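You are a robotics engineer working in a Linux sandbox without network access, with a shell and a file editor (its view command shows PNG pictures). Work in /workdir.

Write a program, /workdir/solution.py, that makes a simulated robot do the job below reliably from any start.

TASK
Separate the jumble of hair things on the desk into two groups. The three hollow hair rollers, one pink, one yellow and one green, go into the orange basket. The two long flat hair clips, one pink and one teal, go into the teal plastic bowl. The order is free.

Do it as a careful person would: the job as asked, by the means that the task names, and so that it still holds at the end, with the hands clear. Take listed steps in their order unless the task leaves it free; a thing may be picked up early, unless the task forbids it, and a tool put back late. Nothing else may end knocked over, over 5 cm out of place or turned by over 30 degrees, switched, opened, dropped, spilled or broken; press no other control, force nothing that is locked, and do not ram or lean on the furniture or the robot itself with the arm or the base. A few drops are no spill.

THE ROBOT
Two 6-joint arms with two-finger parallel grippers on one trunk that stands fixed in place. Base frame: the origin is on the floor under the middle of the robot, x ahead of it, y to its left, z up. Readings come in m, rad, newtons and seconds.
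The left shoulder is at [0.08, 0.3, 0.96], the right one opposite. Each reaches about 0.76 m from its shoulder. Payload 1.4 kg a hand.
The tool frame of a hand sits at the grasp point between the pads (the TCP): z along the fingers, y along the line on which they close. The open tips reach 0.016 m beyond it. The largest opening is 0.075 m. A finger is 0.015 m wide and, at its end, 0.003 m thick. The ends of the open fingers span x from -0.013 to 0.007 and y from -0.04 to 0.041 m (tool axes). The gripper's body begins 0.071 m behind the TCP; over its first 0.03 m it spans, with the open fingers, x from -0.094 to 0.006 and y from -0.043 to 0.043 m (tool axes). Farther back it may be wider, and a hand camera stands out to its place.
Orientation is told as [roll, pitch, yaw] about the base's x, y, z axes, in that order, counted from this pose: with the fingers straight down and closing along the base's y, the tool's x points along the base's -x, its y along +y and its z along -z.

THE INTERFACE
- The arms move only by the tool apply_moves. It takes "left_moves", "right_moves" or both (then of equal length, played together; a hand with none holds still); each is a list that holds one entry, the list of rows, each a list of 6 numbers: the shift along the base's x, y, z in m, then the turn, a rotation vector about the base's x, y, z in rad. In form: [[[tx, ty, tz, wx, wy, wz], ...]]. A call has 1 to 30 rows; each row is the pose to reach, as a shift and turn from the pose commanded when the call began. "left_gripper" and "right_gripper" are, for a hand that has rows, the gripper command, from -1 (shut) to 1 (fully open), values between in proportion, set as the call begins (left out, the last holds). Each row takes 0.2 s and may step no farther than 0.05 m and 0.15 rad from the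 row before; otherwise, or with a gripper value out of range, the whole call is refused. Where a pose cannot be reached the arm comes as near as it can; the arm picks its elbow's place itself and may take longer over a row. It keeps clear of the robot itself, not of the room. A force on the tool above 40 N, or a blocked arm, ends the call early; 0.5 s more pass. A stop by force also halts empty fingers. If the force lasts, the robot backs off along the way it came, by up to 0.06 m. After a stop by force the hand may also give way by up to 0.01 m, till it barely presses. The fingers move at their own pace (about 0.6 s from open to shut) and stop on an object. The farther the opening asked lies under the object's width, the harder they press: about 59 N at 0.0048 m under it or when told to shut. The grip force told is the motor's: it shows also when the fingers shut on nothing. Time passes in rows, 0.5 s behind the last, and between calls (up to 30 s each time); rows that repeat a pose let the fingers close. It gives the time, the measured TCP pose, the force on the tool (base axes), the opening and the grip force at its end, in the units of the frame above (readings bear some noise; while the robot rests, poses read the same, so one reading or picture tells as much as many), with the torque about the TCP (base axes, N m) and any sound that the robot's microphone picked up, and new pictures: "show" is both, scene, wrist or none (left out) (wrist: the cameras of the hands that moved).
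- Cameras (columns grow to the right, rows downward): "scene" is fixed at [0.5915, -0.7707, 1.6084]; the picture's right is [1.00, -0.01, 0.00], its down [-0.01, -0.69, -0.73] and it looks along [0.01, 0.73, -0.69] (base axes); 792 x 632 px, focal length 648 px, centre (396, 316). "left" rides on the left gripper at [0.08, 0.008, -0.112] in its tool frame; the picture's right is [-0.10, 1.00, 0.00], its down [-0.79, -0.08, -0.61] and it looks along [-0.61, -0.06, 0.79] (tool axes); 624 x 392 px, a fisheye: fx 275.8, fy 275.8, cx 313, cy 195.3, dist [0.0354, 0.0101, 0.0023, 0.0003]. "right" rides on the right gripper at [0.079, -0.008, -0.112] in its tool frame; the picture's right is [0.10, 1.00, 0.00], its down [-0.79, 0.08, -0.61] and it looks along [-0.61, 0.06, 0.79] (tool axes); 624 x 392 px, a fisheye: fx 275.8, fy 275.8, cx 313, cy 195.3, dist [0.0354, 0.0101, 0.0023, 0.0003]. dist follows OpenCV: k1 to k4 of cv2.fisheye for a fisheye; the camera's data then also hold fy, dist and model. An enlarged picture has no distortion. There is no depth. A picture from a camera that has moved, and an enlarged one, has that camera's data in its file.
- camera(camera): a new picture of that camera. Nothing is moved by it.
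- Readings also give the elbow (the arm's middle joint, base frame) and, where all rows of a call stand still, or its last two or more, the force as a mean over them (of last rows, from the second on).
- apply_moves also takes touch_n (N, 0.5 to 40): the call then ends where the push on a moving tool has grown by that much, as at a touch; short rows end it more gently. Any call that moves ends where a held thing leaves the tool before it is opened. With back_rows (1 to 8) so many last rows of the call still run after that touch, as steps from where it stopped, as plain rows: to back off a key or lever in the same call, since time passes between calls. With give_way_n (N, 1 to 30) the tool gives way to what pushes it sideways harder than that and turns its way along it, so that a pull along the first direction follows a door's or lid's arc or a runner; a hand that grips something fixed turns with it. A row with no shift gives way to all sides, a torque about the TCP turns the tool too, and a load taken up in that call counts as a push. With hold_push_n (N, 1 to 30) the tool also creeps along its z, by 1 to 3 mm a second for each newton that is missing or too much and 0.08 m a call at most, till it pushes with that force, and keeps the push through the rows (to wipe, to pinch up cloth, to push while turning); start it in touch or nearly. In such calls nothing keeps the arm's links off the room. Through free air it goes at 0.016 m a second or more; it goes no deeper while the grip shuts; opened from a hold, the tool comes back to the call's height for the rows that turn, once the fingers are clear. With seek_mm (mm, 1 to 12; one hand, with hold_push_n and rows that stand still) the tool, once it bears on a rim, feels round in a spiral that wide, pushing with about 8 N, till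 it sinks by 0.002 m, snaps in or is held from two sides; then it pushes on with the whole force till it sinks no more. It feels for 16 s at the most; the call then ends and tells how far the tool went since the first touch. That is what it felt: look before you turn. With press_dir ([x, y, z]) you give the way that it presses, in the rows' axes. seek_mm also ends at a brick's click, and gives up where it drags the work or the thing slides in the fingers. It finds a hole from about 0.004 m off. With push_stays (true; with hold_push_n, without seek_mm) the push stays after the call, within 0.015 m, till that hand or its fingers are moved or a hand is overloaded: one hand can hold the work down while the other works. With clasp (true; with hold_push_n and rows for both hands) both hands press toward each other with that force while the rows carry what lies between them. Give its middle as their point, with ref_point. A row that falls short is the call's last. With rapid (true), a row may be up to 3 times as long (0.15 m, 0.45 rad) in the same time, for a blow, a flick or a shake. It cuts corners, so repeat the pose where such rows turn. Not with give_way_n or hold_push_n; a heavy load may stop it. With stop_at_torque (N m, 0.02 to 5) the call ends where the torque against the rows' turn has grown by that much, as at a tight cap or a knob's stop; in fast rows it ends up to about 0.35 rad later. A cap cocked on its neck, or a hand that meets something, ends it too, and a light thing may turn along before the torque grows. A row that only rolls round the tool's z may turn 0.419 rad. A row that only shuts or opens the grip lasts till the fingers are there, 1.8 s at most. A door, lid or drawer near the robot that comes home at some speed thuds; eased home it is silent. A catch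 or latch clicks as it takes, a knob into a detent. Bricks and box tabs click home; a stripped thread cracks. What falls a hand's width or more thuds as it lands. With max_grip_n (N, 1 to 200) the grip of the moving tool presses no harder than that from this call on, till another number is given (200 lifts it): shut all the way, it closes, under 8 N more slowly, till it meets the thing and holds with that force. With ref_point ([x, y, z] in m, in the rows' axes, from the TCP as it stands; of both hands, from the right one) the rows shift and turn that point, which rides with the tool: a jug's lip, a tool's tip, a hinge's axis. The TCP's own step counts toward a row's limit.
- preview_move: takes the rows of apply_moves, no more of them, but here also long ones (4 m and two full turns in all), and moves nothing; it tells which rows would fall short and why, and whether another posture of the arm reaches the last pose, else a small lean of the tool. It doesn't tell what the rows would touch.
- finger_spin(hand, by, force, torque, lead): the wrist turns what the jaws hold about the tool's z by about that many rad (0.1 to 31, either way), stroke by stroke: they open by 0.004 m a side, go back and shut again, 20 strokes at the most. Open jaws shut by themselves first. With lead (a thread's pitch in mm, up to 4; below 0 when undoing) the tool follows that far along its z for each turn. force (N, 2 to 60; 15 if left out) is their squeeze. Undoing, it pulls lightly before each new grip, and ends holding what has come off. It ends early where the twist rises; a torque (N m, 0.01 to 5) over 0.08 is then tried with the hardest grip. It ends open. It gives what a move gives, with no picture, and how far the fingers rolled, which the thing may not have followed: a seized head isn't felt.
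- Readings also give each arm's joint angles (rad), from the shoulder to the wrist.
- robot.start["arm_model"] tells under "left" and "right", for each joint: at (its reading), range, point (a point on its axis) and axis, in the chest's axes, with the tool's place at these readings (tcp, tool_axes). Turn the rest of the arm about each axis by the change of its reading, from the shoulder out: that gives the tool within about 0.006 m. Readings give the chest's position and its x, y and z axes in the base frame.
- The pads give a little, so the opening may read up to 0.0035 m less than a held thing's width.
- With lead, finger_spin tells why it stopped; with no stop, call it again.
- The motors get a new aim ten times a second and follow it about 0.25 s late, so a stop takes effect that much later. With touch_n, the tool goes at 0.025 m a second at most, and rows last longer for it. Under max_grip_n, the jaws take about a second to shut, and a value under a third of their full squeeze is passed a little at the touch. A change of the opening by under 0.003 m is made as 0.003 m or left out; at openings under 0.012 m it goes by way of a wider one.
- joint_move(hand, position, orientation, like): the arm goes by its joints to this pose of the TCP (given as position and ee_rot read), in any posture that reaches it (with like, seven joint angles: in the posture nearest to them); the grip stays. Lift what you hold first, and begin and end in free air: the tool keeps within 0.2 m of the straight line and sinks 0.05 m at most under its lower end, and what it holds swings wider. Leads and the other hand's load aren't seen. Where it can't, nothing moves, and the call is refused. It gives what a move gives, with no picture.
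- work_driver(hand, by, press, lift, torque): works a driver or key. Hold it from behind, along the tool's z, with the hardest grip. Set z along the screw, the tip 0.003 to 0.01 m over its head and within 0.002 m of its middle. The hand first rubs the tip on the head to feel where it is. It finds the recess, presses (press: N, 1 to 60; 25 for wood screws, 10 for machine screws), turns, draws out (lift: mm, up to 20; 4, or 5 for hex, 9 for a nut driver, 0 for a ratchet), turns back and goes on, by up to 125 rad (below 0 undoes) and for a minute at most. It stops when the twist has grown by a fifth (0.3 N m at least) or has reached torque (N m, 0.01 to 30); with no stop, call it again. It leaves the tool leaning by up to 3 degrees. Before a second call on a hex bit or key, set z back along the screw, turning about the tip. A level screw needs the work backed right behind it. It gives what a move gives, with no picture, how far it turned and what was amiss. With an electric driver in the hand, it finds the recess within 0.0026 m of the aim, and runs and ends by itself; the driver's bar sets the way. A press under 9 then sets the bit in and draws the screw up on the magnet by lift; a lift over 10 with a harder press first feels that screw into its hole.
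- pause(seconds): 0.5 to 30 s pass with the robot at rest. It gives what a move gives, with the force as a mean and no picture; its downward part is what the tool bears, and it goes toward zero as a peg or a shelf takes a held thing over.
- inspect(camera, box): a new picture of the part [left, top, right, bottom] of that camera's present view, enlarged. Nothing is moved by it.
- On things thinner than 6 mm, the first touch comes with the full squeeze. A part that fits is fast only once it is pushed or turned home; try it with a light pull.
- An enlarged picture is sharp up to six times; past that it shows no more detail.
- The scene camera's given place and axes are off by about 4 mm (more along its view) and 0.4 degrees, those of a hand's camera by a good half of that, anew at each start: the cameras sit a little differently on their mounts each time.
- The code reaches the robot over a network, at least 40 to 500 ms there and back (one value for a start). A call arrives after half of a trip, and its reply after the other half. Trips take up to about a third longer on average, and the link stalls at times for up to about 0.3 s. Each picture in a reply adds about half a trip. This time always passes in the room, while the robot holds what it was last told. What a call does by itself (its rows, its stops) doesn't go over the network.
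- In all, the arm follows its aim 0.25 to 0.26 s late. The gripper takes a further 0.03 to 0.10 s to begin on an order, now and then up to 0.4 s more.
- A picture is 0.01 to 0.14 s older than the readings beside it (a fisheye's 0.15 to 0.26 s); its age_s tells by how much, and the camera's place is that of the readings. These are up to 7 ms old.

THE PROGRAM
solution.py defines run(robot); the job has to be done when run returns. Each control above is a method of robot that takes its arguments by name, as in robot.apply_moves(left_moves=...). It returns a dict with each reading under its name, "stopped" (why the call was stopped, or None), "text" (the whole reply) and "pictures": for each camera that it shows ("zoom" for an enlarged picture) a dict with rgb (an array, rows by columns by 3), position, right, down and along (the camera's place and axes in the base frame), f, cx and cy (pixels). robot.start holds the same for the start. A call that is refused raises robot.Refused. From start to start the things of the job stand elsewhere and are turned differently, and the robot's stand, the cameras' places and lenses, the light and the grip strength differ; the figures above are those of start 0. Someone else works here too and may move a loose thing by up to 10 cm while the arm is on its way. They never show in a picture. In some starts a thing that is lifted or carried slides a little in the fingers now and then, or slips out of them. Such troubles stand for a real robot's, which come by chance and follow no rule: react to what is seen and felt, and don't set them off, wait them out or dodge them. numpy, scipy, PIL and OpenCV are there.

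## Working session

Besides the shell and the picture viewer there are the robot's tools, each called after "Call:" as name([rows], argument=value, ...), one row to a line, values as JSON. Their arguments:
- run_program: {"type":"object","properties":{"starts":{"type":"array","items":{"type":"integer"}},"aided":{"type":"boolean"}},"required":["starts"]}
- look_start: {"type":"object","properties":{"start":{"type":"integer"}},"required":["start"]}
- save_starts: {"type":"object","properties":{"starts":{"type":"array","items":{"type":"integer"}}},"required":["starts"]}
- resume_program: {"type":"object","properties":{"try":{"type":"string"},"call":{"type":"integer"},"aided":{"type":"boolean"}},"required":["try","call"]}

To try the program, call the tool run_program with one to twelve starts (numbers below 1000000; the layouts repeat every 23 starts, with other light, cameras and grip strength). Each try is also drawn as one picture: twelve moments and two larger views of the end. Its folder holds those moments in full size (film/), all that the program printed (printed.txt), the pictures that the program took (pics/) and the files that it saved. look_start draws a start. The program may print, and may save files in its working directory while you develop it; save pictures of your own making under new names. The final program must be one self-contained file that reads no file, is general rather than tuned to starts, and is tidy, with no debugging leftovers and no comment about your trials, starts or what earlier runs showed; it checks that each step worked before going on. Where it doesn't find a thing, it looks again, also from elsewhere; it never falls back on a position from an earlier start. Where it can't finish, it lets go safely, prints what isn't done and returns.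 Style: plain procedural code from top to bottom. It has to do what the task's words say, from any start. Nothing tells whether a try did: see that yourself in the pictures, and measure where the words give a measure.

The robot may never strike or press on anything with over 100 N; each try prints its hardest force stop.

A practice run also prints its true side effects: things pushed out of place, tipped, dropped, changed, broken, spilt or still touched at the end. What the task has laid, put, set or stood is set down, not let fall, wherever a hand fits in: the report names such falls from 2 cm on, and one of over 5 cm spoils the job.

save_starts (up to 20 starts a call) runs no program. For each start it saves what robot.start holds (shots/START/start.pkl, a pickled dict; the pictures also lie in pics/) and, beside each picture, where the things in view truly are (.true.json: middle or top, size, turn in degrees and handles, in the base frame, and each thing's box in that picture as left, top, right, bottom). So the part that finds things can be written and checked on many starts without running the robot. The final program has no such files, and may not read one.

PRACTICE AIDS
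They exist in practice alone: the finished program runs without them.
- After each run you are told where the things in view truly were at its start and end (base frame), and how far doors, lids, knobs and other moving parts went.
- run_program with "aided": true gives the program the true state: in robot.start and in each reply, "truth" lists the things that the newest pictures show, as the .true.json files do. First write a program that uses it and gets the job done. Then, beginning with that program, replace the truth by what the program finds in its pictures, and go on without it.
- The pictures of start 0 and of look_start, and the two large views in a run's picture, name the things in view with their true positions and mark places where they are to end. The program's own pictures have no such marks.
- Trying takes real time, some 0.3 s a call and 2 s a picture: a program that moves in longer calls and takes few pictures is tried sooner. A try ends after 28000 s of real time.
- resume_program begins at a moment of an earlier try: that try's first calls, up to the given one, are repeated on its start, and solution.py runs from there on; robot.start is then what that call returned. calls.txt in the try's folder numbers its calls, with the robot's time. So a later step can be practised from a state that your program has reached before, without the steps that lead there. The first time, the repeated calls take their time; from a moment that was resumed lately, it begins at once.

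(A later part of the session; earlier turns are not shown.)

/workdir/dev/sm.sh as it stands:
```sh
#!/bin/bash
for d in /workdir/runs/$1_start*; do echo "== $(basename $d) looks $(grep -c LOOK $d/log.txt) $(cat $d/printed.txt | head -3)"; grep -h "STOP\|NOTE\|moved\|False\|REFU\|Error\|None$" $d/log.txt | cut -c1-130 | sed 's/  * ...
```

Call:
run_program(starts=[67,73,79,83,89,97,44,47,52,58], aided=true)

```text
start 67: the program ran to its end; ended at 454 s after 169 calls; force stops 0; side effects: none; picture: runs/012_start67/film.png
truly, at the start (base frame, m): hair roller middle [0.598, 0.344, 0.874], turned 4.0 degrees; roller basket middle [0.629, 0.148, 0.897], turned -84.0 degrees; hair roller middle [0.523, 0.424, 0.874], turned -39.0 degrees; hair roller middle [0.646, 0.461, 0.874], turned 82.0 degrees; sectioning clip middle [0.574, -0.078, 0.847], turned -82.0 degrees; tint bowl middle [0.619, -0.21, 0.872], turned -84.0 degrees; sectioning clip middle [0.584, -0.039, 0.847], turned -82.0 degrees; second station desk left drawer middle [0.6, 0.233, 0.735], slid to 0.0 (shut 0.0, open 0.25); hair oil bottle middle [0.632, -0.434, 0.908], turned -84.0 degrees; sectioning clip jaw middle [0.575, -0.085, 0.854], turned to -0.0 degrees (shut 0.0, open 24.0); hair ties box middle [0.683, -0.349, 0.863], turned -84.0 degrees; second station desk right drawer middle [0.642, -0.189, 0.735], slid to 0.0 (shut 0.0, open 0.25); sectioning clip jaw middle [0.585, -0.046, 0.854], turned to -0.0 degrees (shut 0.0, open 24.0); hair pins box middle [0.724, 0.459, 0.928], turned -76.0 degrees; hair gel bottle middle [0.788, -0.389, 0.898], turned -84.0 degrees; neck duster middle [0.593, -0.659, 0.947], turned -84.0 degrees
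truly, at the end (base frame, m): hair roller middle [0.615, 0.212, 0.878], turned -23.0 degrees; roller basket middle [0.629, 0.148, 0.897], turned -84.0 degrees; hair roller middle [0.571, 0.164, 0.878], turned -68.0 degrees; hair roller middle [0.59, 0.103, 0.878], turned 87.0 degrees; sectioning clip middle [0.625, -0.194, 0.864], turned -98.0 degrees; tint bowl middle [0.62, -0.211, 0.872], turned -84.0 degrees; sectioning clip middle [0.611, -0.189, 0.866], turned 72.0 degrees; sectioning clip jaw middle [0.614, -0.185, 0.874], turned to -0.0 degrees (shut 0.0, open 24.0); sectioning clip jaw middle [0.618, -0.199, 0.862], turned to -0.0 degrees (shut 0.0, open 24.0); hair oil bottle middle [0.632, -0.434, 0.908], turned -84.0 degrees; hair ties box middle [0.683, -0.349, 0.863], turned -84.0 degrees; hair pins box middle [0.724, 0.459, 0.928], turned -76.0 degrees; second station desk left drawer middle [0.6, 0.233, 0.735], slid to 0.0 (shut 0.0, open 0.25); second station desk right drawer middle [0.642, -0.189, 0.735], slid to 0.0 (shut 0.0, open 0.25); hair gel bottle middle [0.788, -0.389, 0.898], turned -84.0 degrees; samples box middle [0.809, -0.143, 0.914], turned -84.0 degrees
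truly, parts that move: second station desk left drawer slides from 0 (shut) to 250 (open) mm: 0 at the start, 0 to 0 on the way, 0 at the end; sectioning clip jaw turns from 0 (shut) to 24 (open) degrees: -0 at the start, -0 to -0 on the way, -0 at the end; second station desk right drawer slides from 0 (shut) to 250 (open) mm: 0 at the start, 0 to 0 on the way, 0 at the end; sectioning clip jaw turns from 0 (shut) to 24 (open) degrees: -0 at the start, -0 to -0 on the way, -0 at the end; sectioning clip jaw turns from 0 (shut) to 24 (open) degrees: -0 at the start, -0 to -0 on the way, -0 at the end; sectioning clip jaw turns from 0 (shut) to 24 (open) degrees: -0 at the start, -0 to -0 on the way, -0 at the end; sectioning clip jaw turns from 0 (shut) to 24 (open) degrees: -0 at the start, -0 to -0 on the way, -0 at the end; sectioning clip jaw turns from 0 (shut) to 24 (open) degrees: -0 at the start, -0 to -0 on the way, -0 at the end

start 73: the program ran to its end; ended at 992 s after 305 calls; force stops 7, the hardest at 51 N; side effects: card box tipped; samples box tipped; samples box tipped; samples box tipped; samples box tipped; hair roller on the floor; picture: runs/012_start73/film.png
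truly, at the start (base frame, m): hair roller middle [0.481, 0.305, 0.874], turned -86.0 degrees; roller basket middle [0.622, 0.04, 0.897], turned -87.0 degrees; hair roller middle [0.57, 0.394, 0.874], turned 165.0 degrees; hair roller middle [0.652, 0.365, 0.874], turned -129.0 degrees; sectioning clip middle [0.557, -0.184, 0.847], turned -85.0 degrees; tint bowl middle [0.596, -0.318, 0.872], turned -87.0 degrees; sectioning clip middle [0.569, -0.145, 0.847], turned -85.0 degrees; sectioning clip jaw middle [0.557, -0.191, 0.854], turned to -0.0 degrees (shut 0.0, open 24.0); sectioning clip jaw middle [0.569, -0.152, 0.854], turned to -0.0 degrees (shut 0.0, open 24.0); second station desk right drawer middle [0.619, -0.298, 0.735], slid to 0.0 (shut 0.0, open 0.25); hair ties box middle [0.653, -0.459, 0.863], turned -87.0 degrees; hair oil bottle middle [0.598, -0.542, 0.908], turned -87.0 degrees; balayage board middle [0.516, 0.697, 1.057], turned -25.0 degrees; white cart top right drawer middle [0.482, 0.735, 0.786], slid to 0.0 (shut 0.0, open 0.304); samples box middle [0.788, -0.26, 0.914], turned -87.0 degrees; samples box middle [0.785, -0.194, 0.914], turned -87.0 degrees
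truly, at the end (base frame, m): hair roller middle [0.317, 0.253, 0.017], turned 179.0 degrees; roller basket middle [0.575, 0.064, 0.897], turned -103.0 degrees; hair roller middle [0.532, 0.088, 0.878], turned 124.0 degrees; hair roller middle [0.584, 0.121, 0.878], turned 146.0 degrees; sectioning clip middle [0.563, -0.307, 0.864], turned -92.0 degrees; tint bowl middle [0.561, -0.325, 0.872], turned -80.0 degrees; sectioning clip middle [0.574, -0.318, 0.87], turned -104.0 degrees; sectioning clip jaw middle [0.571, -0.322, 0.878], turned to -0.0 degrees (shut 0.0, open 24.0); sectioning clip jaw middle [0.557, -0.314, 0.862], turned to -0.0 degrees (shut 0.0, open 24.0); hair pins box middle [0.731, 0.346, 0.928], turned -79.0 degrees; samples box middle [0.695, -0.28, 0.864], turned -95.0 degrees; samples box middle [0.706, -0.208, 0.864], turned -90.0 degrees; samples box middle [0.707, -0.151, 0.864], turned -90.0 degrees; sample box middle [0.728, -0.185, 0.88], turned -90.0 degrees; hair ties box middle [0.653, -0.459, 0.863], turned -87.0 degrees; hair oil bottle middle [0.598, -0.542, 0.908], turned -87.0 degrees
truly, parts that move: sectioning clip jaw turns from 0 (shut) to 24 (open) degrees: -0 at the start, -0 to -0 on the way, -0 at the end; sectioning clip jaw turns from 0 (shut) to 24 (open) degrees: -0 at the start, -0 to 1.2 on the way, 1.2 at the end; second station desk right drawer slides from 0 (shut) to 250 (open) mm: 0 at the start, 0 to 0 on the way, 0 at the end; white cart top right drawer slides from 0 (shut) to 304 (open) mm: 0 at the start, 0 to 0 on the way, 0 at the end; second station desk left drawer slides from 0 (shut) to 250 (open) mm: 0 at the start, 0 to 0 on the way, 0 at the end; sectioning clip jaw turns from 0 (shut) to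 24 (open) degrees: 3 at the start, 3 to 3 on the way, 3 at the end; sectioning clip jaw turns from 0 (shut) to 24 (open) degrees: -0 at the start, -0 to -0 on the way, -0 at the end; sectioning clip jaw turns from 0 (shut) to 24 (open) degrees: -0 at the start, -0 to -0 on the way, -0 at the end
Not done, as far as can be seen: the pink roller is not in the basket.

start 79: the program ran to its end; ended at 552 s after 174 calls; force stops 0; side effects: none; picture: runs/012_start79/film.png
truly, at the start (base frame, m): hair roller middle [0.503, 0.274, 0.874], turned 177.0 degrees; roller basket middle [0.607, -0.042, 0.897], turned -94.0 degrees; hair roller middle [0.561, 0.331, 0.874], turned 142.0 degrees; hair roller middle [0.648, 0.201, 0.874], turned 54.0 degrees; sectioning clip middle [0.516, -0.257, 0.847], turned -91.0 degrees; tint bowl middle [0.54, -0.394, 0.872], turned -94.0 degrees; sectioning clip middle [0.532, -0.22, 0.847], turned -92.0 degrees; sectioning clip jaw middle [0.516, -0.264, 0.854], turned to -0.0 degrees (shut 0.0, open 24.0); sectioning clip jaw middle [0.532, -0.227, 0.854], turned to -0.0 degrees (shut 0.0, open 24.0); second station desk right drawer middle [0.565, -0.377, 0.735], slid to 0.0 (shut 0.0, open 0.25); hair ties box middle [0.581, -0.541, 0.863], turned -94.0 degrees; hair oil bottle middle [0.516, -0.617, 0.908], turned -94.0 degrees; samples box middle [0.741, -0.293, 0.914], turned -94.0 degrees; balayage board middle [0.577, 0.623, 1.057], turned -32.0 degrees; samples box middle [0.737, -0.359, 0.914], turned -94.0 degrees; sample box middle [0.743, -0.261, 0.893], turned -94.0 degrees
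truly, at the end (base frame, m): hair roller middle [0.562, -0.017, 0.878], turned 153.0 degrees; roller basket middle [0.607, -0.042, 0.897], turned -94.0 degrees; hair roller middle [0.619, 0.014, 0.878], turned 83.0 degrees; hair roller middle [0.71, 0.139, 0.857], turned -124.0 degrees; sectioning clip middle [0.546, -0.379, 0.864], turned 138.0 degrees; tint bowl middle [0.542, -0.395, 0.872], turned -94.0 degrees; sectioning clip middle [0.556, -0.37, 0.868], turned -42.0 degrees; sectioning clip jaw middle [0.559, -0.373, 0.877], turned to -0.0 degrees (shut 0.0, open 24.0); sectioning clip jaw middle [0.538, -0.377, 0.867], turned to -0.0 degrees (shut 0.0, open 24.0); samples box middle [0.741, -0.293, 0.914], turned -94.0 degrees; hair pins box middle [0.75, 0.25, 0.928], turned -86.0 degrees; samples box middle [0.746, -0.227, 0.914], turned -94.0 degrees; balayage board middle [0.577, 0.623, 1.057], turned -32.0 degrees; samples box middle [0.737, -0.359, 0.914], turned -94.0 degrees; sample box middle [0.743, -0.261, 0.893], turned -94.0 degrees; samples box middle [0.75, -0.161, 0.914], turned -94.0 degrees
truly, parts that move: sectioning clip jaw turns from 0 (shut) to 24 (open) degrees: -0 at the start, -0 to -0 on the way, -0 at the end; sectioning clip jaw turns from 0 (shut) to 24 (open) degrees: -0 at the start, -0 to -0 on the way, -0 at the end; second station desk right drawer slides from 0 (shut) to 250 (open) mm: 0 at the start, 0 to 0 on the way, 0 at the end; second station desk left drawer slides from 0 (shut) to 250 (open) mm: 0 at the start, 0 to 0 on the way, 0 at the end; sectioning clip jaw turns from 0 (shut) to 24 (open) degrees: -0 at the start, -0 to -0 on the way, -0 at the end; sectioning clip jaw turns from 0 (shut) to 24 (open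) degrees: -0 at the start, -0 to -0 on the way, -0 at the end; sectioning clip jaw turns from 0 (shut) to 24 (open) degrees: -0 at the start, -0 to -0 on the way, -0 at the end; sectioning clip jaw turns from 0 (shut) to 24 (open) degrees: -0 at the start, -0 to -0 on the way, -0 at the end
Not done, as far as can be seen: the yellow roller is not in the basket.

start 83: the program ran to its end; ended at 530 s after 199 calls; force stops 0; side effects: none; picture: runs/012_start83/film.png
truly, at the start (base frame, m): hair roller middle [0.556, 0.123, 0.874], turned -178.0 degrees; roller basket middle [0.634, -0.058, 0.897], turned -96.0 degrees; hair roller middle [0.67, 0.12, 0.874], turned 135.0 degrees; hair roller middle [0.573, 0.328, 0.874], turned -166.0 degrees; sectioning clip middle [0.533, -0.268, 0.847], turned -94.0 degrees; tint bowl middle [0.52, -0.423, 0.872], turned -5.0 degrees; sectioning clip middle [0.551, -0.232, 0.847], turned -94.0 degrees; sectioning clip jaw middle [0.532, -0.275, 0.854], turned to -0.0 degrees (shut 0.0, open 24.0); sectioning clip jaw middle [0.55, -0.239, 0.854], turned to -0.0 degrees (shut 0.0, open 24.0); second station desk right drawer middle [0.576, -0.39, 0.735], slid to 0.0 (shut 0.0, open 0.25); hair ties box middle [0.583, -0.555, 0.863], turned -96.0 degrees; hair oil bottle middle [0.515, -0.628, 0.908], turned -96.0 degrees; samples box middle [0.756, -0.315, 0.914], turned -96.0 degrees; samples box middle [0.749, -0.38, 0.914], turned -96.0 degrees; sample box middle [0.76, -0.283, 0.893], turned -96.0 degrees; samples box middle [0.764, -0.249, 0.914], turned -96.0 degrees
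truly, at the end (base frame, m): hair roller middle [0.592, -0.096, 0.878], turned -163.0 degrees; roller basket middle [0.635, -0.056, 0.897], turned -97.0 degrees; hair roller middle [0.662, -0.002, 0.865], turned -126.0 degrees; hair roller middle [0.592, -0.028, 0.878], turned 160.0 degrees; sectioning clip middle [0.504, -0.419, 0.862], turned 74.0 degrees; tint bowl middle [0.519, -0.423, 0.872], turned -5.0 degrees; sectioning clip middle [0.493, -0.434, 0.873], turned -51.0 degrees; sectioning clip jaw middle [0.506, -0.415, 0.87], turned to -0.0 degrees (shut 0.0, open 24.0); sectioning clip jaw middle [0.502, -0.435, 0.875], turned to -0.0 degrees (shut 0.0, open 24.0); samples box middle [0.756, -0.315, 0.914], turned -96.0 degrees; samples box middle [0.764, -0.249, 0.914], turned -96.0 degrees; samples box middle [0.749, -0.38, 0.914], turned -96.0 degrees; balayage board middle [0.637, 0.608, 1.057], turned -34.0 degrees; sample box middle [0.76, -0.283, 0.893], turned -96.0 degrees; samples box middle [0.771, -0.184, 0.914], turned -96.0 degrees; hair pins box middle [0.794, 0.225, 0.928], turned -90.0 degrees
truly, parts that move: sectioning clip jaw turns from 0 (shut) to 24 (open) degrees: -0 at the start, -0 to -0 on the way, -0 at the end; sectioning clip jaw turns from 0 (shut) to 24 (open) degrees: -0 at the start, -0 to -0 on the way, -0 at the end; second station desk right drawer slides from 0 (shut) to 250 (open) mm: 0 at the start, 0 to 0 on the way, 0 at the end; second station desk left drawer slides from 0 (shut) to 250 (open) mm: 0 at the start, 0 to 0 on the way, 0 at the end; white cart top right drawer slides from 0 (shut) to 304 (open) mm: 0 at the start, 0 to 0 on the way, 0 at the end; sectioning clip jaw turns from 0 (shut) to 24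 (open) degrees: -0 at the start, -0 to -0 on the way, -0 at the end; sectioning clip jaw turns from 0 (shut) to 24 (open) degrees: -0 at the start, -0 to -0 on the way, -0 at the end; sectioning clip jaw turns from 0 (shut) to 24 (open) degrees: -0 at the start, -0 to -0 on the way, -0 at the end

start 89: the program ran to its end; ended at 360 s after 119 calls; force stops 0; side effects: none; picture: runs/012_start89/film.png
truly, at the start (base frame, m): hair roller middle [0.503, 0.209, 0.874], turned 119.0 degrees; roller basket middle [0.615, -0.008, 0.897], turned -87.0 degrees; hair roller middle [0.515, 0.277, 0.874], turned 11.0 degrees; hair roller middle [0.579, 0.314, 0.874], turned -47.0 degrees; sectioning clip middle [0.548, -0.232, 0.847], turned -85.0 degrees; tint bowl middle [0.587, -0.366, 0.872], turned -87.0 degrees; sectioning clip middle [0.561, -0.194, 0.847], turned -85.0 degrees; sectioning clip jaw middle [0.549, -0.239, 0.854], turned to -0.0 degrees (shut 0.0, open 24.0); sectioning clip jaw middle [0.561, -0.2, 0.854], turned to -0.0 degrees (shut 0.0, open 24.0); second station desk right drawer middle [0.61, -0.346, 0.735], slid to 0.0 (shut 0.0, open 0.25); hair ties box middle [0.644, -0.508, 0.863], turned -87.0 degrees; second station desk left drawer middle [0.59, 0.077, 0.735], slid to 0.0 (shut 0.0, open 0.25); hair pins box middle [0.726, 0.297, 0.928], turned -79.0 degrees; hair oil bottle middle [0.588, -0.59, 0.908], turned -87.0 degrees; balayage board middle [0.513, 0.649, 1.057], turned -25.0 degrees; samples box middle [0.779, -0.309, 0.914], turned -87.0 degrees
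truly, at the end (base frame, m): hair roller middle [0.574, 0.026, 0.878], turned 85.0 degrees; roller basket middle [0.615, -0.009, 0.897], turned -87.0 degrees; hair roller middle [0.648, 0.034, 0.865], turned 60.0 degrees; hair roller middle [0.558, -0.037, 0.878], turned -60.0 degrees; sectioning clip middle [0.589, -0.349, 0.863], turned 179.0 degrees; tint bowl middle [0.588, -0.367, 0.872], turned -88.0 degrees; sectioning clip middle [0.594, -0.365, 0.869], turned 11.0 degrees; sectioning clip jaw middle [0.581, -0.349, 0.867], turned to -0.0 degrees (shut 0.0, open 24.0); sectioning clip jaw middle [0.598, -0.365, 0.877], turned to -0.0 degrees (shut 0.0, open 24.0); hair pins box middle [0.726, 0.297, 0.928], turned -79.0 degrees; samples box middle [0.776, -0.243, 0.914], turned -87.0 degrees; samples box middle [0.779, -0.309, 0.914], turned -87.0 degrees; samples box middle [0.773, -0.177, 0.914], turned -87.0 degrees; balayage board middle [0.513, 0.649, 1.057], turned -25.0 degrees; hair ties box middle [0.644, -0.508, 0.863], turned -87.0 degrees; sample box middle [0.775, -0.211, 0.893], turned -87.0 degrees
truly, parts that move: sectioning clip jaw turns from 0 (shut) to 24 (open) degrees: -0 at the start, -0 to -0 on the way, -0 at the end; sectioning clip jaw turns from 0 (shut) to 24 (open) degrees: -0 at the start, -0 to -0 on the way, -0 at the end; second station desk right drawer slides from 0 (shut) to 250 (open) mm: 0 at the start, 0 to 0 on the way, 0 at the end; second station desk left drawer slides from 0 (shut) to 250 (open) mm: 0 at the start, 0 to 0 on the way, 0 at the end; sectioning clip jaw turns from 0 (shut) to 24 (open) degrees: -0 at the start, -0 to -0 on the way, -0 at the end; sectioning clip jaw turns from 0 (shut) to 24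 (open) degrees: -0 at the start, -0 to -0 on the way, -0 at the end; sectioning clip jaw turns from 0 (shut) to 24 (open) degrees: -0 at the start, -0 to -0 on the way, -0 at the end; sectioning clip jaw turns from 0 (shut) to 24 (open) degrees: -0 at the start, -0 to -0 on the way, -0 at the end

start 97: the program ran to its end; ended at 494 s after 213 calls; force stops 0; side effects: none; picture: runs/012_start97/film.png
truly, at the start (base frame, m): hair roller middle [0.524, 0.174, 0.874], turned -111.0 degrees; roller basket middle [0.619, -0.03, 0.897], turned -86.0 degrees; hair roller middle [0.489, 0.244, 0.874], turned -32.0 degrees; hair roller middle [0.56, 0.262, 0.874], turned 37.0 degrees; sectioning clip middle [0.558, -0.255, 0.847], turned -83.0 degrees; tint bowl middle [0.6, -0.388, 0.872], turned -86.0 degrees; sectioning clip middle [0.569, -0.216, 0.847], turned -84.0 degrees; sectioning clip jaw middle [0.558, -0.262, 0.854], turned to -0.0 degrees (shut 0.0, open 24.0); sectioning clip jaw middle [0.57, -0.223, 0.854], turned to -0.0 degrees (shut 0.0, open 24.0); second station desk right drawer middle [0.623, -0.367, 0.735], slid to 0.0 (shut 0.0, open 0.25); hair pins box middle [0.722, 0.279, 0.928], turned -78.0 degrees; balayage board middle [0.5, 0.625, 1.057], turned -24.0 degrees; second station desk left drawer middle [0.592, 0.056, 0.735], slid to 0.0 (shut 0.0, open 0.25); hair ties box middle [0.66, -0.528, 0.863], turned -86.0 degrees; hair oil bottle middle [0.606, -0.612, 0.908], turned -86.0 degrees; white cart top right drawer middle [0.465, 0.662, 0.786], slid to 0.0 (shut 0.0, open 0.304)
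truly, at the end (base frame, m): hair roller middle [0.606, 0.029, 0.864], turned -110.0 degrees; roller basket middle [0.619, -0.029, 0.897], turned -86.0 degrees; hair roller middle [0.56, -0.006, 0.865], turned -17.0 degrees; hair roller middle [0.561, -0.057, 0.878], turned 34.0 degrees; sectioning clip middle [0.606, -0.374, 0.868], turned -123.0 degrees; tint bowl middle [0.6, -0.388, 0.872], turned -86.0 degrees; sectioning clip middle [0.595, -0.366, 0.863], turned 55.0 degrees; sectioning clip jaw middle [0.598, -0.362, 0.871], turned to -0.0 degrees (shut 0.0, open 24.0); sectioning clip jaw middle [0.602, -0.379, 0.861], turned to -0.0 degrees (shut 0.0, open 24.0); hair pins box middle [0.722, 0.279, 0.928], turned -78.0 degrees; balayage board middle [0.5, 0.625, 1.057], turned -24.0 degrees; samples box middle [0.786, -0.26, 0.914], turned -86.0 degrees; samples box middle [0.781, -0.194, 0.914], turned -86.0 degrees; samples box middle [0.791, -0.326, 0.914], turned -86.0 degrees; hair ties box middle [0.66, -0.528, 0.863], turned -86.0 degrees; sample box middle [0.784, -0.228, 0.893], turned -86.0 degrees
truly, parts that move: sectioning clip jaw turns from 0 (shut) to 24 (open) degrees: -0 at the start, -0 to -0 on the way, -0 at the end; sectioning clip jaw turns from 0 (shut) to 24 (open) degrees: -0 at the start, -0 to -0 on the way, -0 at the end; second station desk right drawer slides from 0 (shut) to 250 (open) mm: 0 at the start, 0 to 0 on the way, 0 at the end; second station desk left drawer slides from 0 (shut) to 250 (open) mm: 0 at the start, 0 to 0 on the way, 0 at the end; white cart top right drawer slides from 0 (shut) to 304 (open) mm: 0 at the start, 0 to 0 on the way, 0 at the end; sectioning clip jaw turns from 0 (shut) to 24 (open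) degrees: -0 at the start, -0 to -0 on the way, -0 at the end; sectioning clip jaw turns from 0 (shut) to 24 (open) degrees: -0 at the start, -0 to -0 on the way, -0 at the end; sectioning clip jaw turns from 0 (shut) to 24 (open) degrees: -0 at the start, -0 to -0 on the way, -0 at the end

start 44: the program ran to its end; ended at 439 s after 173 calls; force stops 0; side effects: none; picture: runs/012_start44/film.png
truly, at the start (base frame, m): hair roller middle [0.598, 0.344, 0.874], turned 4.0 degrees; roller basket middle [0.629, 0.148, 0.897], turned -84.0 degrees; hair roller middle [0.523, 0.424, 0.874], turned -39.0 degrees; hair roller middle [0.646, 0.461, 0.874], turned 82.0 degrees; sectioning clip middle [0.574, -0.078, 0.847], turned -82.0 degrees; tint bowl middle [0.619, -0.21, 0.872], turned -84.0 degrees; sectioning clip middle [0.584, -0.039, 0.847], turned -82.0 degrees; second station desk left drawer middle [0.6, 0.233, 0.735], slid to 0.0 (shut 0.0, open 0.25); hair oil bottle middle [0.632, -0.434, 0.908], turned -84.0 degrees; sectioning clip jaw middle [0.575, -0.085, 0.854], turned to -0.0 degrees (shut 0.0, open 24.0); hair ties box middle [0.683, -0.349, 0.863], turned -84.0 degrees; second station desk right drawer middle [0.642, -0.189, 0.735], slid to 0.0 (shut 0.0, open 0.25); sectioning clip jaw middle [0.585, -0.046, 0.854], turned to -0.0 degrees (shut 0.0, open 24.0); hair pins box middle [0.724, 0.459, 0.928], turned -76.0 degrees; hair gel bottle middle [0.788, -0.389, 0.898], turned -84.0 degrees; neck duster middle [0.593, -0.659, 0.947], turned -84.0 degrees
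truly, at the end (base frame, m): hair roller middle [0.588, 0.1, 0.878], turned 75.0 degrees; roller basket middle [0.629, 0.148, 0.897], turned -84.0 degrees; hair roller middle [0.577, 0.162, 0.878], turned -65.0 degrees; hair roller middle [0.696, 0.121, 0.861], turned 157.0 degrees; tint bowl middle [0.619, -0.21, 0.872], turned -84.0 degrees; sectioning clip middle [0.62, -0.188, 0.863], turned 5.0 degrees; sectioning clip jaw middle [0.613, -0.201, 0.868], turned to -0.0 degrees (shut 0.0, open 24.0); sectioning clip jaw middle [0.625, -0.188, 0.871], turned to -0.0 degrees (shut 0.0, open 24.0); hair oil bottle middle [0.632, -0.434, 0.908], turned -84.0 degrees; hair ties box middle [0.683, -0.349, 0.863], turned -84.0 degrees; hair pins box middle [0.724, 0.459, 0.928], turned -76.0 degrees; second station desk left drawer middle [0.6, 0.233, 0.735], slid to 0.0 (shut 0.0, open 0.25); hair gel bottle middle [0.788, -0.389, 0.898], turned -84.0 degrees; second station desk right drawer middle [0.642, -0.189, 0.735], slid to 0.0 (shut 0.0, open 0.25); samples box middle [0.809, -0.143, 0.914], turned -84.0 degrees; samples box middle [0.789, 0.054, 0.914], turned -84.0 degrees
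truly, parts that move: second station desk left drawer slides from 0 (shut) to 250 (open) mm: 0 at the start, 0 to 0 on the way, 0 at the end; sectioning clip jaw turns from 0 (shut) to 24 (open) degrees: -0 at the start, -0 to -0 on the way, -0 at the end; second station desk right drawer slides from 0 (shut) to 250 (open) mm: 0 at the start, 0 to 0 on the way, 0 at the end; sectioning clip jaw turns from 0 (shut) to 24 (open) degrees: -0 at the start, -0 to -0 on the way, -0 at the end; sectioning clip jaw turns from 0 (shut) to 24 (open) degrees: -0 at the start, -0 to -0 on the way, -0 at the end; sectioning clip jaw turns from 0 (shut) to 24 (open) degrees: -0 at the start, -0 to -0 on the way, -0 at the end; sectioning clip jaw turns from 0 (shut) to 24 (open) degrees: -0 at the start, -0 to -0 on the way, -0 at the end; sectioning clip jaw turns from 0 (shut) to 24 (open) degrees: -0 at the start, -0 to -0 on the way, -0 at the end

start 47: the program ran to its end; ended at 482 s after 188 calls; force stops 0; side effects: none; picture: runs/012_start47/film.png
truly, at the start (base frame, m): hair roller middle [0.51, 0.267, 0.874], turned 165.0 degrees; roller basket middle [0.609, -0.011, 0.897], turned -95.0 degrees; hair roller middle [0.574, 0.267, 0.874], turned 131.0 degrees; hair roller middle [0.644, 0.248, 0.874], turned 93.0 degrees; sectioning clip middle [0.513, -0.224, 0.847], turned -93.0 degrees; tint bowl middle [0.597, -0.348, 0.872], turned -96.0 degrees; sectioning clip middle [0.53, -0.187, 0.847], turned -93.0 degrees; sectioning clip jaw middle [0.513, -0.23, 0.854], turned to -0.0 degrees (shut 0.0, open 24.0); sectioning clip jaw middle [0.53, -0.194, 0.854], turned to -0.0 degrees (shut 0.0, open 24.0); second station desk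 right drawer middle [0.559, -0.345, 0.735], slid to 0.0 (shut 0.0, open 0.25); hair ties box middle [0.571, -0.509, 0.863], turned -95.0 degrees; hair oil bottle middle [0.504, -0.584, 0.908], turned -95.0 degrees; samples box middle [0.732, -0.331, 0.914], turned -95.0 degrees; samples box middle [0.738, -0.265, 0.914], turned -95.0 degrees; sample box middle [0.74, -0.233, 0.893], turned -95.0 degrees; samples box middle [0.743, -0.199, 0.914], turned -95.0 degrees
truly, at the end (base frame, m): hair roller middle [0.555, 0.012, 0.878], turned 144.0 degrees; roller basket middle [0.609, -0.011, 0.897], turned -95.0 degrees; hair roller middle [0.675, -0.039, 0.865], turned -21.0 degrees; hair roller middle [0.629, 0.045, 0.861], turned 32.0 degrees; sectioning clip middle [0.605, -0.332, 0.862], turned 70.0 degrees; tint bowl middle [0.597, -0.348, 0.872], turned -96.0 degrees; sectioning clip middle [0.59, -0.335, 0.866], turned -91.0 degrees; samples box middle [0.749, -0.133, 0.914], turned -95.0 degrees; samples box middle [0.743, -0.199, 0.914], turned -95.0 degrees; sectioning clip jaw middle [0.607, -0.327, 0.87], turned to -0.0 degrees (shut 0.0, open 24.0); sectioning clip jaw middle [0.592, -0.34, 0.873], turned to -0.0 degrees (shut 0.0, open 24.0); samples box middle [0.738, -0.265, 0.914], turned -95.0 degrees; sample box middle [0.74, -0.233, 0.893], turned -95.0 degrees; hair pins box middle [0.759, 0.277, 0.928], turned -87.0 degrees; second station desk left drawer middle [0.596, 0.078, 0.735], slid to 0.0 (shut 0.0, open 0.25); samples box middle [0.732, -0.331, 0.914], turned -95.0 degrees
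truly, parts that move: sectioning clip jaw turns from 0 (shut) to 24 (open) degrees: -0 at the start, -0 to -0 on the way, -0 at the end; sectioning clip jaw turns from 0 (shut) to 24 (open) degrees: -0 at the start, -0 to -0 on the way, -0 at the end; second station desk right drawer slides from 0 (shut) to 250 (open) mm: 0 at the start, 0 to 0 on the way, 0 at the end; second station desk left drawer slides from 0 (shut) to 250 (open) mm: 0 at the start, 0 to 0 on the way, 0 at the end; sectioning clip jaw turns from 0 (shut) to 24 (open) degrees: -0 at the start, -0 to -0 on the way, -0 at the end; sectioning clip jaw turns from 0 (shut) to 24 (open) degrees: -0 at the start, -0 to -0 on the way, -0 at the end; sectioning clip jaw turns from 0 (shut) to 24 (open) degrees: -0 at the start, -0 to -0 on the way, -0 at the end; sectioning clip jaw turns from 0 (shut) to 24 (open) degrees: -0 at the start, -0 to -0 on the way, -0 at the end
Not done, as far as can be seen: the teal clip is not in the bowl.

start 52: the program ran to its end; ended at 497 s after 194 calls; force stops 0; side effects: none; picture: runs/012_start52/film.png
truly, at the start (base frame, m): hair roller middle [0.555, 0.122, 0.874], turned -64.0 degrees; roller basket middle [0.635, -0.072, 0.897], turned -95.0 degrees; hair roller middle [0.649, 0.127, 0.874], turned -78.0 degrees; hair roller middle [0.71, 0.276, 0.874], turned 92.0 degrees; sectioning clip middle [0.541, -0.286, 0.847], turned -92.0 degrees; tint bowl middle [0.562, -0.424, 0.872], turned -95.0 degrees; sectioning clip middle [0.558, -0.249, 0.847], turned -93.0 degrees; sectioning clip jaw middle [0.54, -0.292, 0.854], turned to -0.0 degrees (shut 0.0, open 24.0); sectioning clip jaw middle [0.557, -0.256, 0.854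], turned to -0.0 degrees (shut 0.0, open 24.0); second station desk right drawer middle [0.588, -0.407, 0.735], slid to 0.0 (shut 0.0, open 0.25); hair ties box middle [0.6, -0.571, 0.863], turned -95.0 degrees; balayage board middle [0.618, 0.593, 1.057], turned -33.0 degrees; samples box middle [0.765, -0.326, 0.914], turned -95.0 degrees; sample box middle [0.768, -0.294, 0.893], turned -95.0 degrees; hair oil bottle middle [0.534, -0.646, 0.908], turned -95.0 degrees; samples box middle [0.76, -0.391, 0.914], turned -95.0 degrees
truly, at the end (base frame, m): hair roller middle [0.627, -0.133, 0.878], turned -37.0 degrees; roller basket middle [0.635, -0.072, 0.897], turned -95.0 degrees; hair roller middle [0.595, -0.044, 0.878], turned -75.0 degrees; hair roller middle [0.583, -0.106, 0.878], turned 76.0 degrees; sectioning clip middle [0.564, -0.411, 0.862], turned 149.0 degrees; tint bowl middle [0.562, -0.424, 0.872], turned -95.0 degrees; sectioning clip middle [0.582, -0.399, 0.873], turned -49.0 degrees; hair pins box middle [0.784, 0.217, 0.928], turned -87.0 degrees; samples box middle [0.776, -0.194, 0.914], turned -95.0 degrees; sectioning clip jaw middle [0.557, -0.407, 0.867], turned to -0.0 degrees (shut 0.0, open 24.0); samples box middle [0.771, -0.26, 0.914], turned -95.0 degrees; sectioning clip jaw middle [0.583, -0.408, 0.873], turned to -0.0 degrees (shut 0.0, open 24.0); second station desk left drawer middle [0.622, 0.016, 0.735], slid to 0.0 (shut 0.0, open 0.25); sample box middle [0.768, -0.294, 0.893], turned -95.0 degrees; samples box middle [0.765, -0.326, 0.914], turned -95.0 degrees
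truly, parts that move: sectioning clip jaw turns from 0 (shut) to 24 (open) degrees: -0 at the start, -0 to -0 on the way, -0 at the end; sectioning clip jaw turns from 0 (shut) to 24 (open) degrees: -0 at the start, -0 to -0 on the way, -0 at the end; second station desk right drawer slides from 0 (shut) to 250 (open) mm: 0 at the start, 0 to 0 on the way, 0 at the end; second station desk left drawer slides from 0 (shut) to 250 (open) mm: 0 at the start, 0 to 0 on the way, 0 at the end; sectioning clip jaw turns from 0 (shut) to 24 (open) degrees: -0 at the start, -0 to -0 on the way, -0 at the end; sectioning clip jaw turns from 0 (shut) to 24 (open) degrees: -0 at the start, -0 to -0 on the way, -0 at the end; sectioning clip jaw turns from 0 (shut) to 24 (open) degrees: -0 at the start, -0 to -0 on the way, -0 at the end; sectioning clip jaw turns from 0 (shut) to 24 (open) degrees: -0 at the start, -0 to -0 on the way, -0 at the end
Not done, as far as can be seen: the teal clip is not in the bowl.

start 58: the program ran to its end; ended at 511 s after 193 calls; force stops 0; side effects: none; picture: runs/012_start58/film.png
truly, at the start (base frame, m): hair roller middle [0.575, 0.153, 0.874], turned -61.0 degrees; roller basket middle [0.6, -0.021, 0.897], turned -90.0 degrees; hair roller middle [0.561, 0.296, 0.874], turned 126.0 degrees; hair roller middle [0.658, 0.213, 0.874], turned 133.0 degrees; sectioning clip middle [0.523, -0.241, 0.847], turned -88.0 degrees; tint bowl middle [0.554, -0.377, 0.872], turned -90.0 degrees; sectioning clip middle [0.537, -0.203, 0.847], turned -88.0 degrees; sectioning clip jaw middle [0.523, -0.248, 0.854], turned to -0.0 degrees (shut 0.0, open 24.0); sectioning clip jaw middle [0.537, -0.21, 0.854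], turned to -0.0 degrees (shut 0.0, open 24.0); second station desk right drawer middle [0.579, -0.358, 0.735], slid to 0.0 (shut 0.0, open 0.25); hair ties box middle [0.604, -0.521, 0.863], turned -90.0 degrees; hair pins box middle [0.726, 0.279, 0.928], turned -82.0 degrees; second station desk left drawer middle [0.58, 0.066, 0.735], slid to 0.0 (shut 0.0, open 0.25); hair oil bottle middle [0.544, -0.601, 0.908], turned -90.0 degrees; samples box middle [0.749, -0.329, 0.914], turned -90.0 degrees; samples box middle [0.75, -0.263, 0.914], turned -90.0 degrees
truly, at the end (base frame, m): hair roller middle [0.549, -0.066, 0.878], turned 14.0 degrees; roller basket middle [0.6, -0.021, 0.897], turned -90.0 degrees; hair roller middle [0.547, 0.006, 0.878], turned 95.0 degrees; hair roller middle [0.593, -0.086, 0.878], turned -51.0 degrees; sectioning clip middle [0.557, -0.361, 0.862], turned 180.0 degrees; tint bowl middle [0.555, -0.377, 0.872], turned -90.0 degrees; sectioning clip middle [0.572, -0.387, 0.88], turned 179.0 degrees; samples box middle [0.75, -0.131, 0.914], turned -90.0 degrees; hair pins box middle [0.726, 0.279, 0.928], turned -82.0 degrees; samples box middle [0.75, -0.197, 0.914], turned -90.0 degrees; sectioning clip jaw middle [0.549, -0.361, 0.867], turned to -0.0 degrees (shut 0.0, open 24.0); sectioning clip jaw middle [0.563, -0.385, 0.882], turned to -0.0 degrees (shut 0.0, open 24.0); second station desk left drawer middle [0.58, 0.066, 0.735], slid to 0.0 (shut 0.0, open 0.25); samples box middle [0.75, -0.263, 0.914], turned -90.0 degrees; sample box middle [0.75, -0.231, 0.893], turned -90.0 degrees; samples box middle [0.749, -0.329, 0.914], turned -90.0 degrees
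truly, parts that move: sectioning clip jaw turns from 0 (shut) to 24 (open) degrees: -0 at the start, -0 to -0 on the way, -0 at the end; sectioning clip jaw turns from 0 (shut) to 24 (open) degrees: -0 at the start, -0 to 0.2 on the way, -0 at the end; second station desk right drawer slides from 0 (shut) to 250 (open) mm: 0 at the start, 0 to 0 on the way, 0 at the end; second station desk left drawer slides from 0 (shut) to 250 (open) mm: 0 at the start, 0 to 0 on the way, 0 at the end; sectioning clip jaw turns from 0 (shut) to 24 (open) degrees: -0 at the start, -0 to -0 on the way, -0 at the end; sectioning clip jaw turns from 0 (shut) to 24 (open) degrees: -0 at the start, -0 to -0 on the way, -0 at the end; sectioning clip jaw turns from 0 (shut) to 24 (open) degrees: -0 at the start, -0 to -0 on the way, -0 at the end; sectioning clip jaw turns from 0 (shut) to 24 (open) degrees: -0 at the start, -0 to -0 on the way, -0 at the end
Not done, as far as can be seen: the yellow roller is not in the basket.
```

```bash
cd /workdir && dev/sm.sh 012 2>&1 | cut -c1-400 | head -120
```

```text
== 012_start44 looks 58 
#24 71s mv green roller [ 3. -2. -9.]
#74 188s NOTE test drop of yellow roller [0.632 0.465 0.905]
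#78 196s PICK left yellow roller False
#106 269s mv yellow roller [ 5. -6. -12.]
#121 311s NOTE test drop of pink clip [ 0.56 -0.07 0.883]
#124 315s PICK right pink clip False
#148 383s mv pink clip [-2. 0. -9.]
#170 432s mv teal clip [-4. -5. -7.]
#171 434s mv teal clip [ 0. -16. -11.]
#126 [pinkC] #173 [pinkC] 
== 012_start47 looks 62 Not done, as far as can be seen: the teal clip is not in the bowl.
#22 70s mv pink roller [-4. 1. -7.]
#37 115s NOTE test drop of green roller [0.573 0.19 0.998]
#38 116s mv yellow roller [ 55. 14. -17.]
#38 116s NOTE heard thud
#69 205s mv green roller [ 7. -6. -25.]
#99 279s mv yellow roller [ 3. -10. -13.]
#128 350s mv pink clip [ -4. -2. -10.]
#149 392s NOTE test drop of teal clip [ 0.572 -0.338 0.901]
#153 400s PLACE right teal clip None
#40 [greenR, yellowR] #152 [pinkC] 
== 012_start52 looks 67 Not done, as far as can be seen: the teal clip is not in the bowl.
#14 62s NOTE test drop of green roller [0.649 0.114 0.908]
#18 72s PICK left green roller False
#80 236s mv yellow roller [ 0. -5. -18.]
#110 313s mv pink roller [ -3. -3. -13.]
#124 348s mv teal clip [22. 5. 0.]
#135 372s mv pink clip [-2. 1. -9.]
#155 410s NOTE test drop of teal clip [ 0.592 -0.4 0.904]
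#159 417s PLACE right teal clip None
#17 [greenR] #126 [tealC] 
== 012_start58 looks 69 Not done, as far as can be seen: the yellow roller is not in the basket.
#70 210s NOTE test drop of yellow roller [0.61 0.075 1.027]
#73 214s PLACE left yellow roller None
#82 254s PICK right yellow roller False
#114 339s mv pink clip [ 0. 1. -9.]
#130 372s NOTE test drop of teal clip [ 0.549 -0.284 0.971]
#133 376s PLACE right teal clip None
#166 452s mv teal clip [-5. 6. -4.]
#38 [pin box] #46 [pin box] #75 [yellowR] #79 [yellowR] #82 [yellowR] #135 [tealC] 
== 012_start67 looks 59 
#39 122s NOTE test drop of pink roller [0.588 0.347 0.915]
#43 131s PICK left pink roller False
#66 205s mv pink roller [-4. 6. -5.]
#112 318s NOTE test drop of pink clip [ 0.566 -0.109 0.962]
#140 395s mv pink clip [ 0. 0. -13.]
#166 447s mv teal clip [ 11. -2. -19.]
#42 [pinkR] #72 [pinkR] #115 [pinkC, tealC] #118 [pinkC] 
== 012_start73 looks 115 Not done, as far as can be seen: the pink roller is not in the basket.
#10 46s NOTE test drop of pink roller [0.472 0.284 0.91 ]
#11 47s NOTE heard thud
#12 50s NOTE heard thud
#13 51s PICK left pink roller False
#89 301s settle right False tol4.0 miss [-13.6 -2.6 2.2] 1.7deg F [3.9, 0.9, 5.5]
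#94 311s settle right False tol4.0 miss [-10.4 -2.3 2.3] 2.7deg F [0.9, 0.8, 8.2]
#99 321s settle right False tol4.0 miss [-10.1 -1.9 2.4] 2.8deg F [0.0, 1.4, 7.3]
#101 324s PICK right pink roller False
#112 373s STOPPED stopped in row 2 (right hand): the force on the tool passed its limit at 40 N (the readings are from after the s
#112 373s settle right False tol4.0 miss [-22.8 2.7 0.6] 9.1deg F [1.4, 0.7, 2.2]
#118 388s settle right False tol4.0 miss [-24.2 -3. 3.3] 2.9deg F [8.0, 1.3, 3.2]
#122 397s STOPPED stopped in row 3 (right hand): the force on the tool passed its limit at 41 N (the readings are from after the s
#122 397s settle right False tol4.0 miss [-21. -4.5 2.6] 8.2deg F [6.0, 0.7, 2.1]
#124 400s PICK right pink roller False
#134 443s STOPPED stopped in row 2 (right hand): the force on the tool passed its limit at 40 N (the readings are from after the s
#134 443s settle right False tol4.0 miss [-21.7 -2.4 -1.2] 8.7deg F [3.7, -0.5, 2.6]
#140 458s STOPPED stopped in row 3 (right hand): the force on the tool passed its limit at 40 N (the readings are from after the s
#140 458s settle right False tol4.0 miss [-21.8 1.2 -1. ] 8.5deg F [6.2, 0.7, 2.7]
#146 473s STOPPED stopped in row 3 (right hand): the force on the tool passed its limit at 40 N (the readings are from after the s
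#146 473s settle right False tol4.0 miss [-22.2 -1. -2. ] 8.8deg F [5.3, 1.0, 2.4]
#148 476s PICK right pink roller False
#160 522s STOPPED stopped in row 2 (right hand): the force on the tool passed its limit at 51 N (the readings are from after the s
#165 532s STOPPED stopped in row 2 (right hand): the force on the tool passed its limit at 40 N (the readings are from after the s
#177 563s settle right False tol4.0 miss [-12. -2.4 5.5] 2.2deg F [2.4, 1.2, 10.8]
#178 565s mv basket [-11. 4. 0.]
#178 565s mv green roller [-10. 6. 0.]
#178 565s mv yellow roller [-8. 4. 1.]
#179 566s mv basket [-4. 2. 0.]
#179 566s PICK right pink roller False
#180 574s mv basket [-18. 10. 0.]
#180 574s mv green roller [-15. 17. 0.]
#180 574s mv yellow roller [-10. 11. 0.]
#180 574s mv bowl [-9. 1. 0.]
#201 658s mv teal clip [9. 4. 0.]
#202 660s NOTE test drop of pink clip [ 0.546 -0.201 0.886]
#203 661s mv teal clip [9. 5. 0.]
#206 670s PICK right pink clip False
#229 767s PICK right pink roller False
#250 840s mv pink clip [9. 8. 2.]
#250 840s mv teal clip [60. 3. 0.]
#261 866s mv bowl [-4. 0. 0.]
#262 867s mv basket [-10. 5. 0.]
#262 867s mv bowl [-23. -7. 0.]
#266 877s mv pink clip [-24. -7. -72.]
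#266 877s mv teal clip [-14. -3. 0.]
#267 882s PICK right teal clip False
#288 949s mv teal clip [ 8. -5. 1.]
#300 976s mv teal clip [ -1. 4. -10.]
#103 [pinkR] #166 [pinkR] #169 [pinkR] #179 [pinkR, greenR] #181 [basket, greenR] #205 [pinkR, tealC] #206 [pinkR] #208 [pinkR] #209 [pinkR] #212 [pinkR] #234 [pinkR, pinkC] #252 [pinkR] #254 [pinkR] #266 [bowl, pinkR, pinkC, tealC] #269 [pinkR] #276 [pinkR, tealC] #280 [pinkR] #292 [pinkR] #295 [pinkR] 
== 012_start79 looks 73 Not done, as far as can be seen: the yellow roller is not in the basket.
#66 205s NOTE test drop of yellow roller [0.629 0.131 1.012]
#67 206s NOTE heard thud
#79 248s PICK left yellow roller False
#91 295s PICK left yellow roller False
#103 340s PICK left yellow roller False
#115 384s PICK left yellow roller False
#127 428s PICK left yellow roller False
#145 490s NOTE test drop of pink clip [ 0.55 -0.382 0.931]
#168 539s mv bowl [ 3. -0. 0.]
#169 540s mv teal clip [-6. -2. -6.]
#170 542s mv teal clip [-3. -6. -6.]
#69 [yellowR] #79 [yellowR] #81 [yellowR] #90 [yellowR] #93 [yellowR] #102 [yellowR] #105 [yellowR] #114 [yellowR] #117 [yellowR] #126 [yellowR] #129 [yellowR] #148 [pinkC] 
== 012_start83 looks 71 
#29 92s mv pink roller [-7. -6. -6.]
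#49 145s NOTE test drop of green roller [0.654 0.131 0.998]
#50 146s NOTE heard thud
#52 151s PLACE left green roller None
#66 205s mv green roller [14. -6. 2.]
#73 223s STOPPED stopped in row 1 (left hand): the held thing left the tool; the commanded pose is now the measured one
#73 223s NOTE heard thud
```

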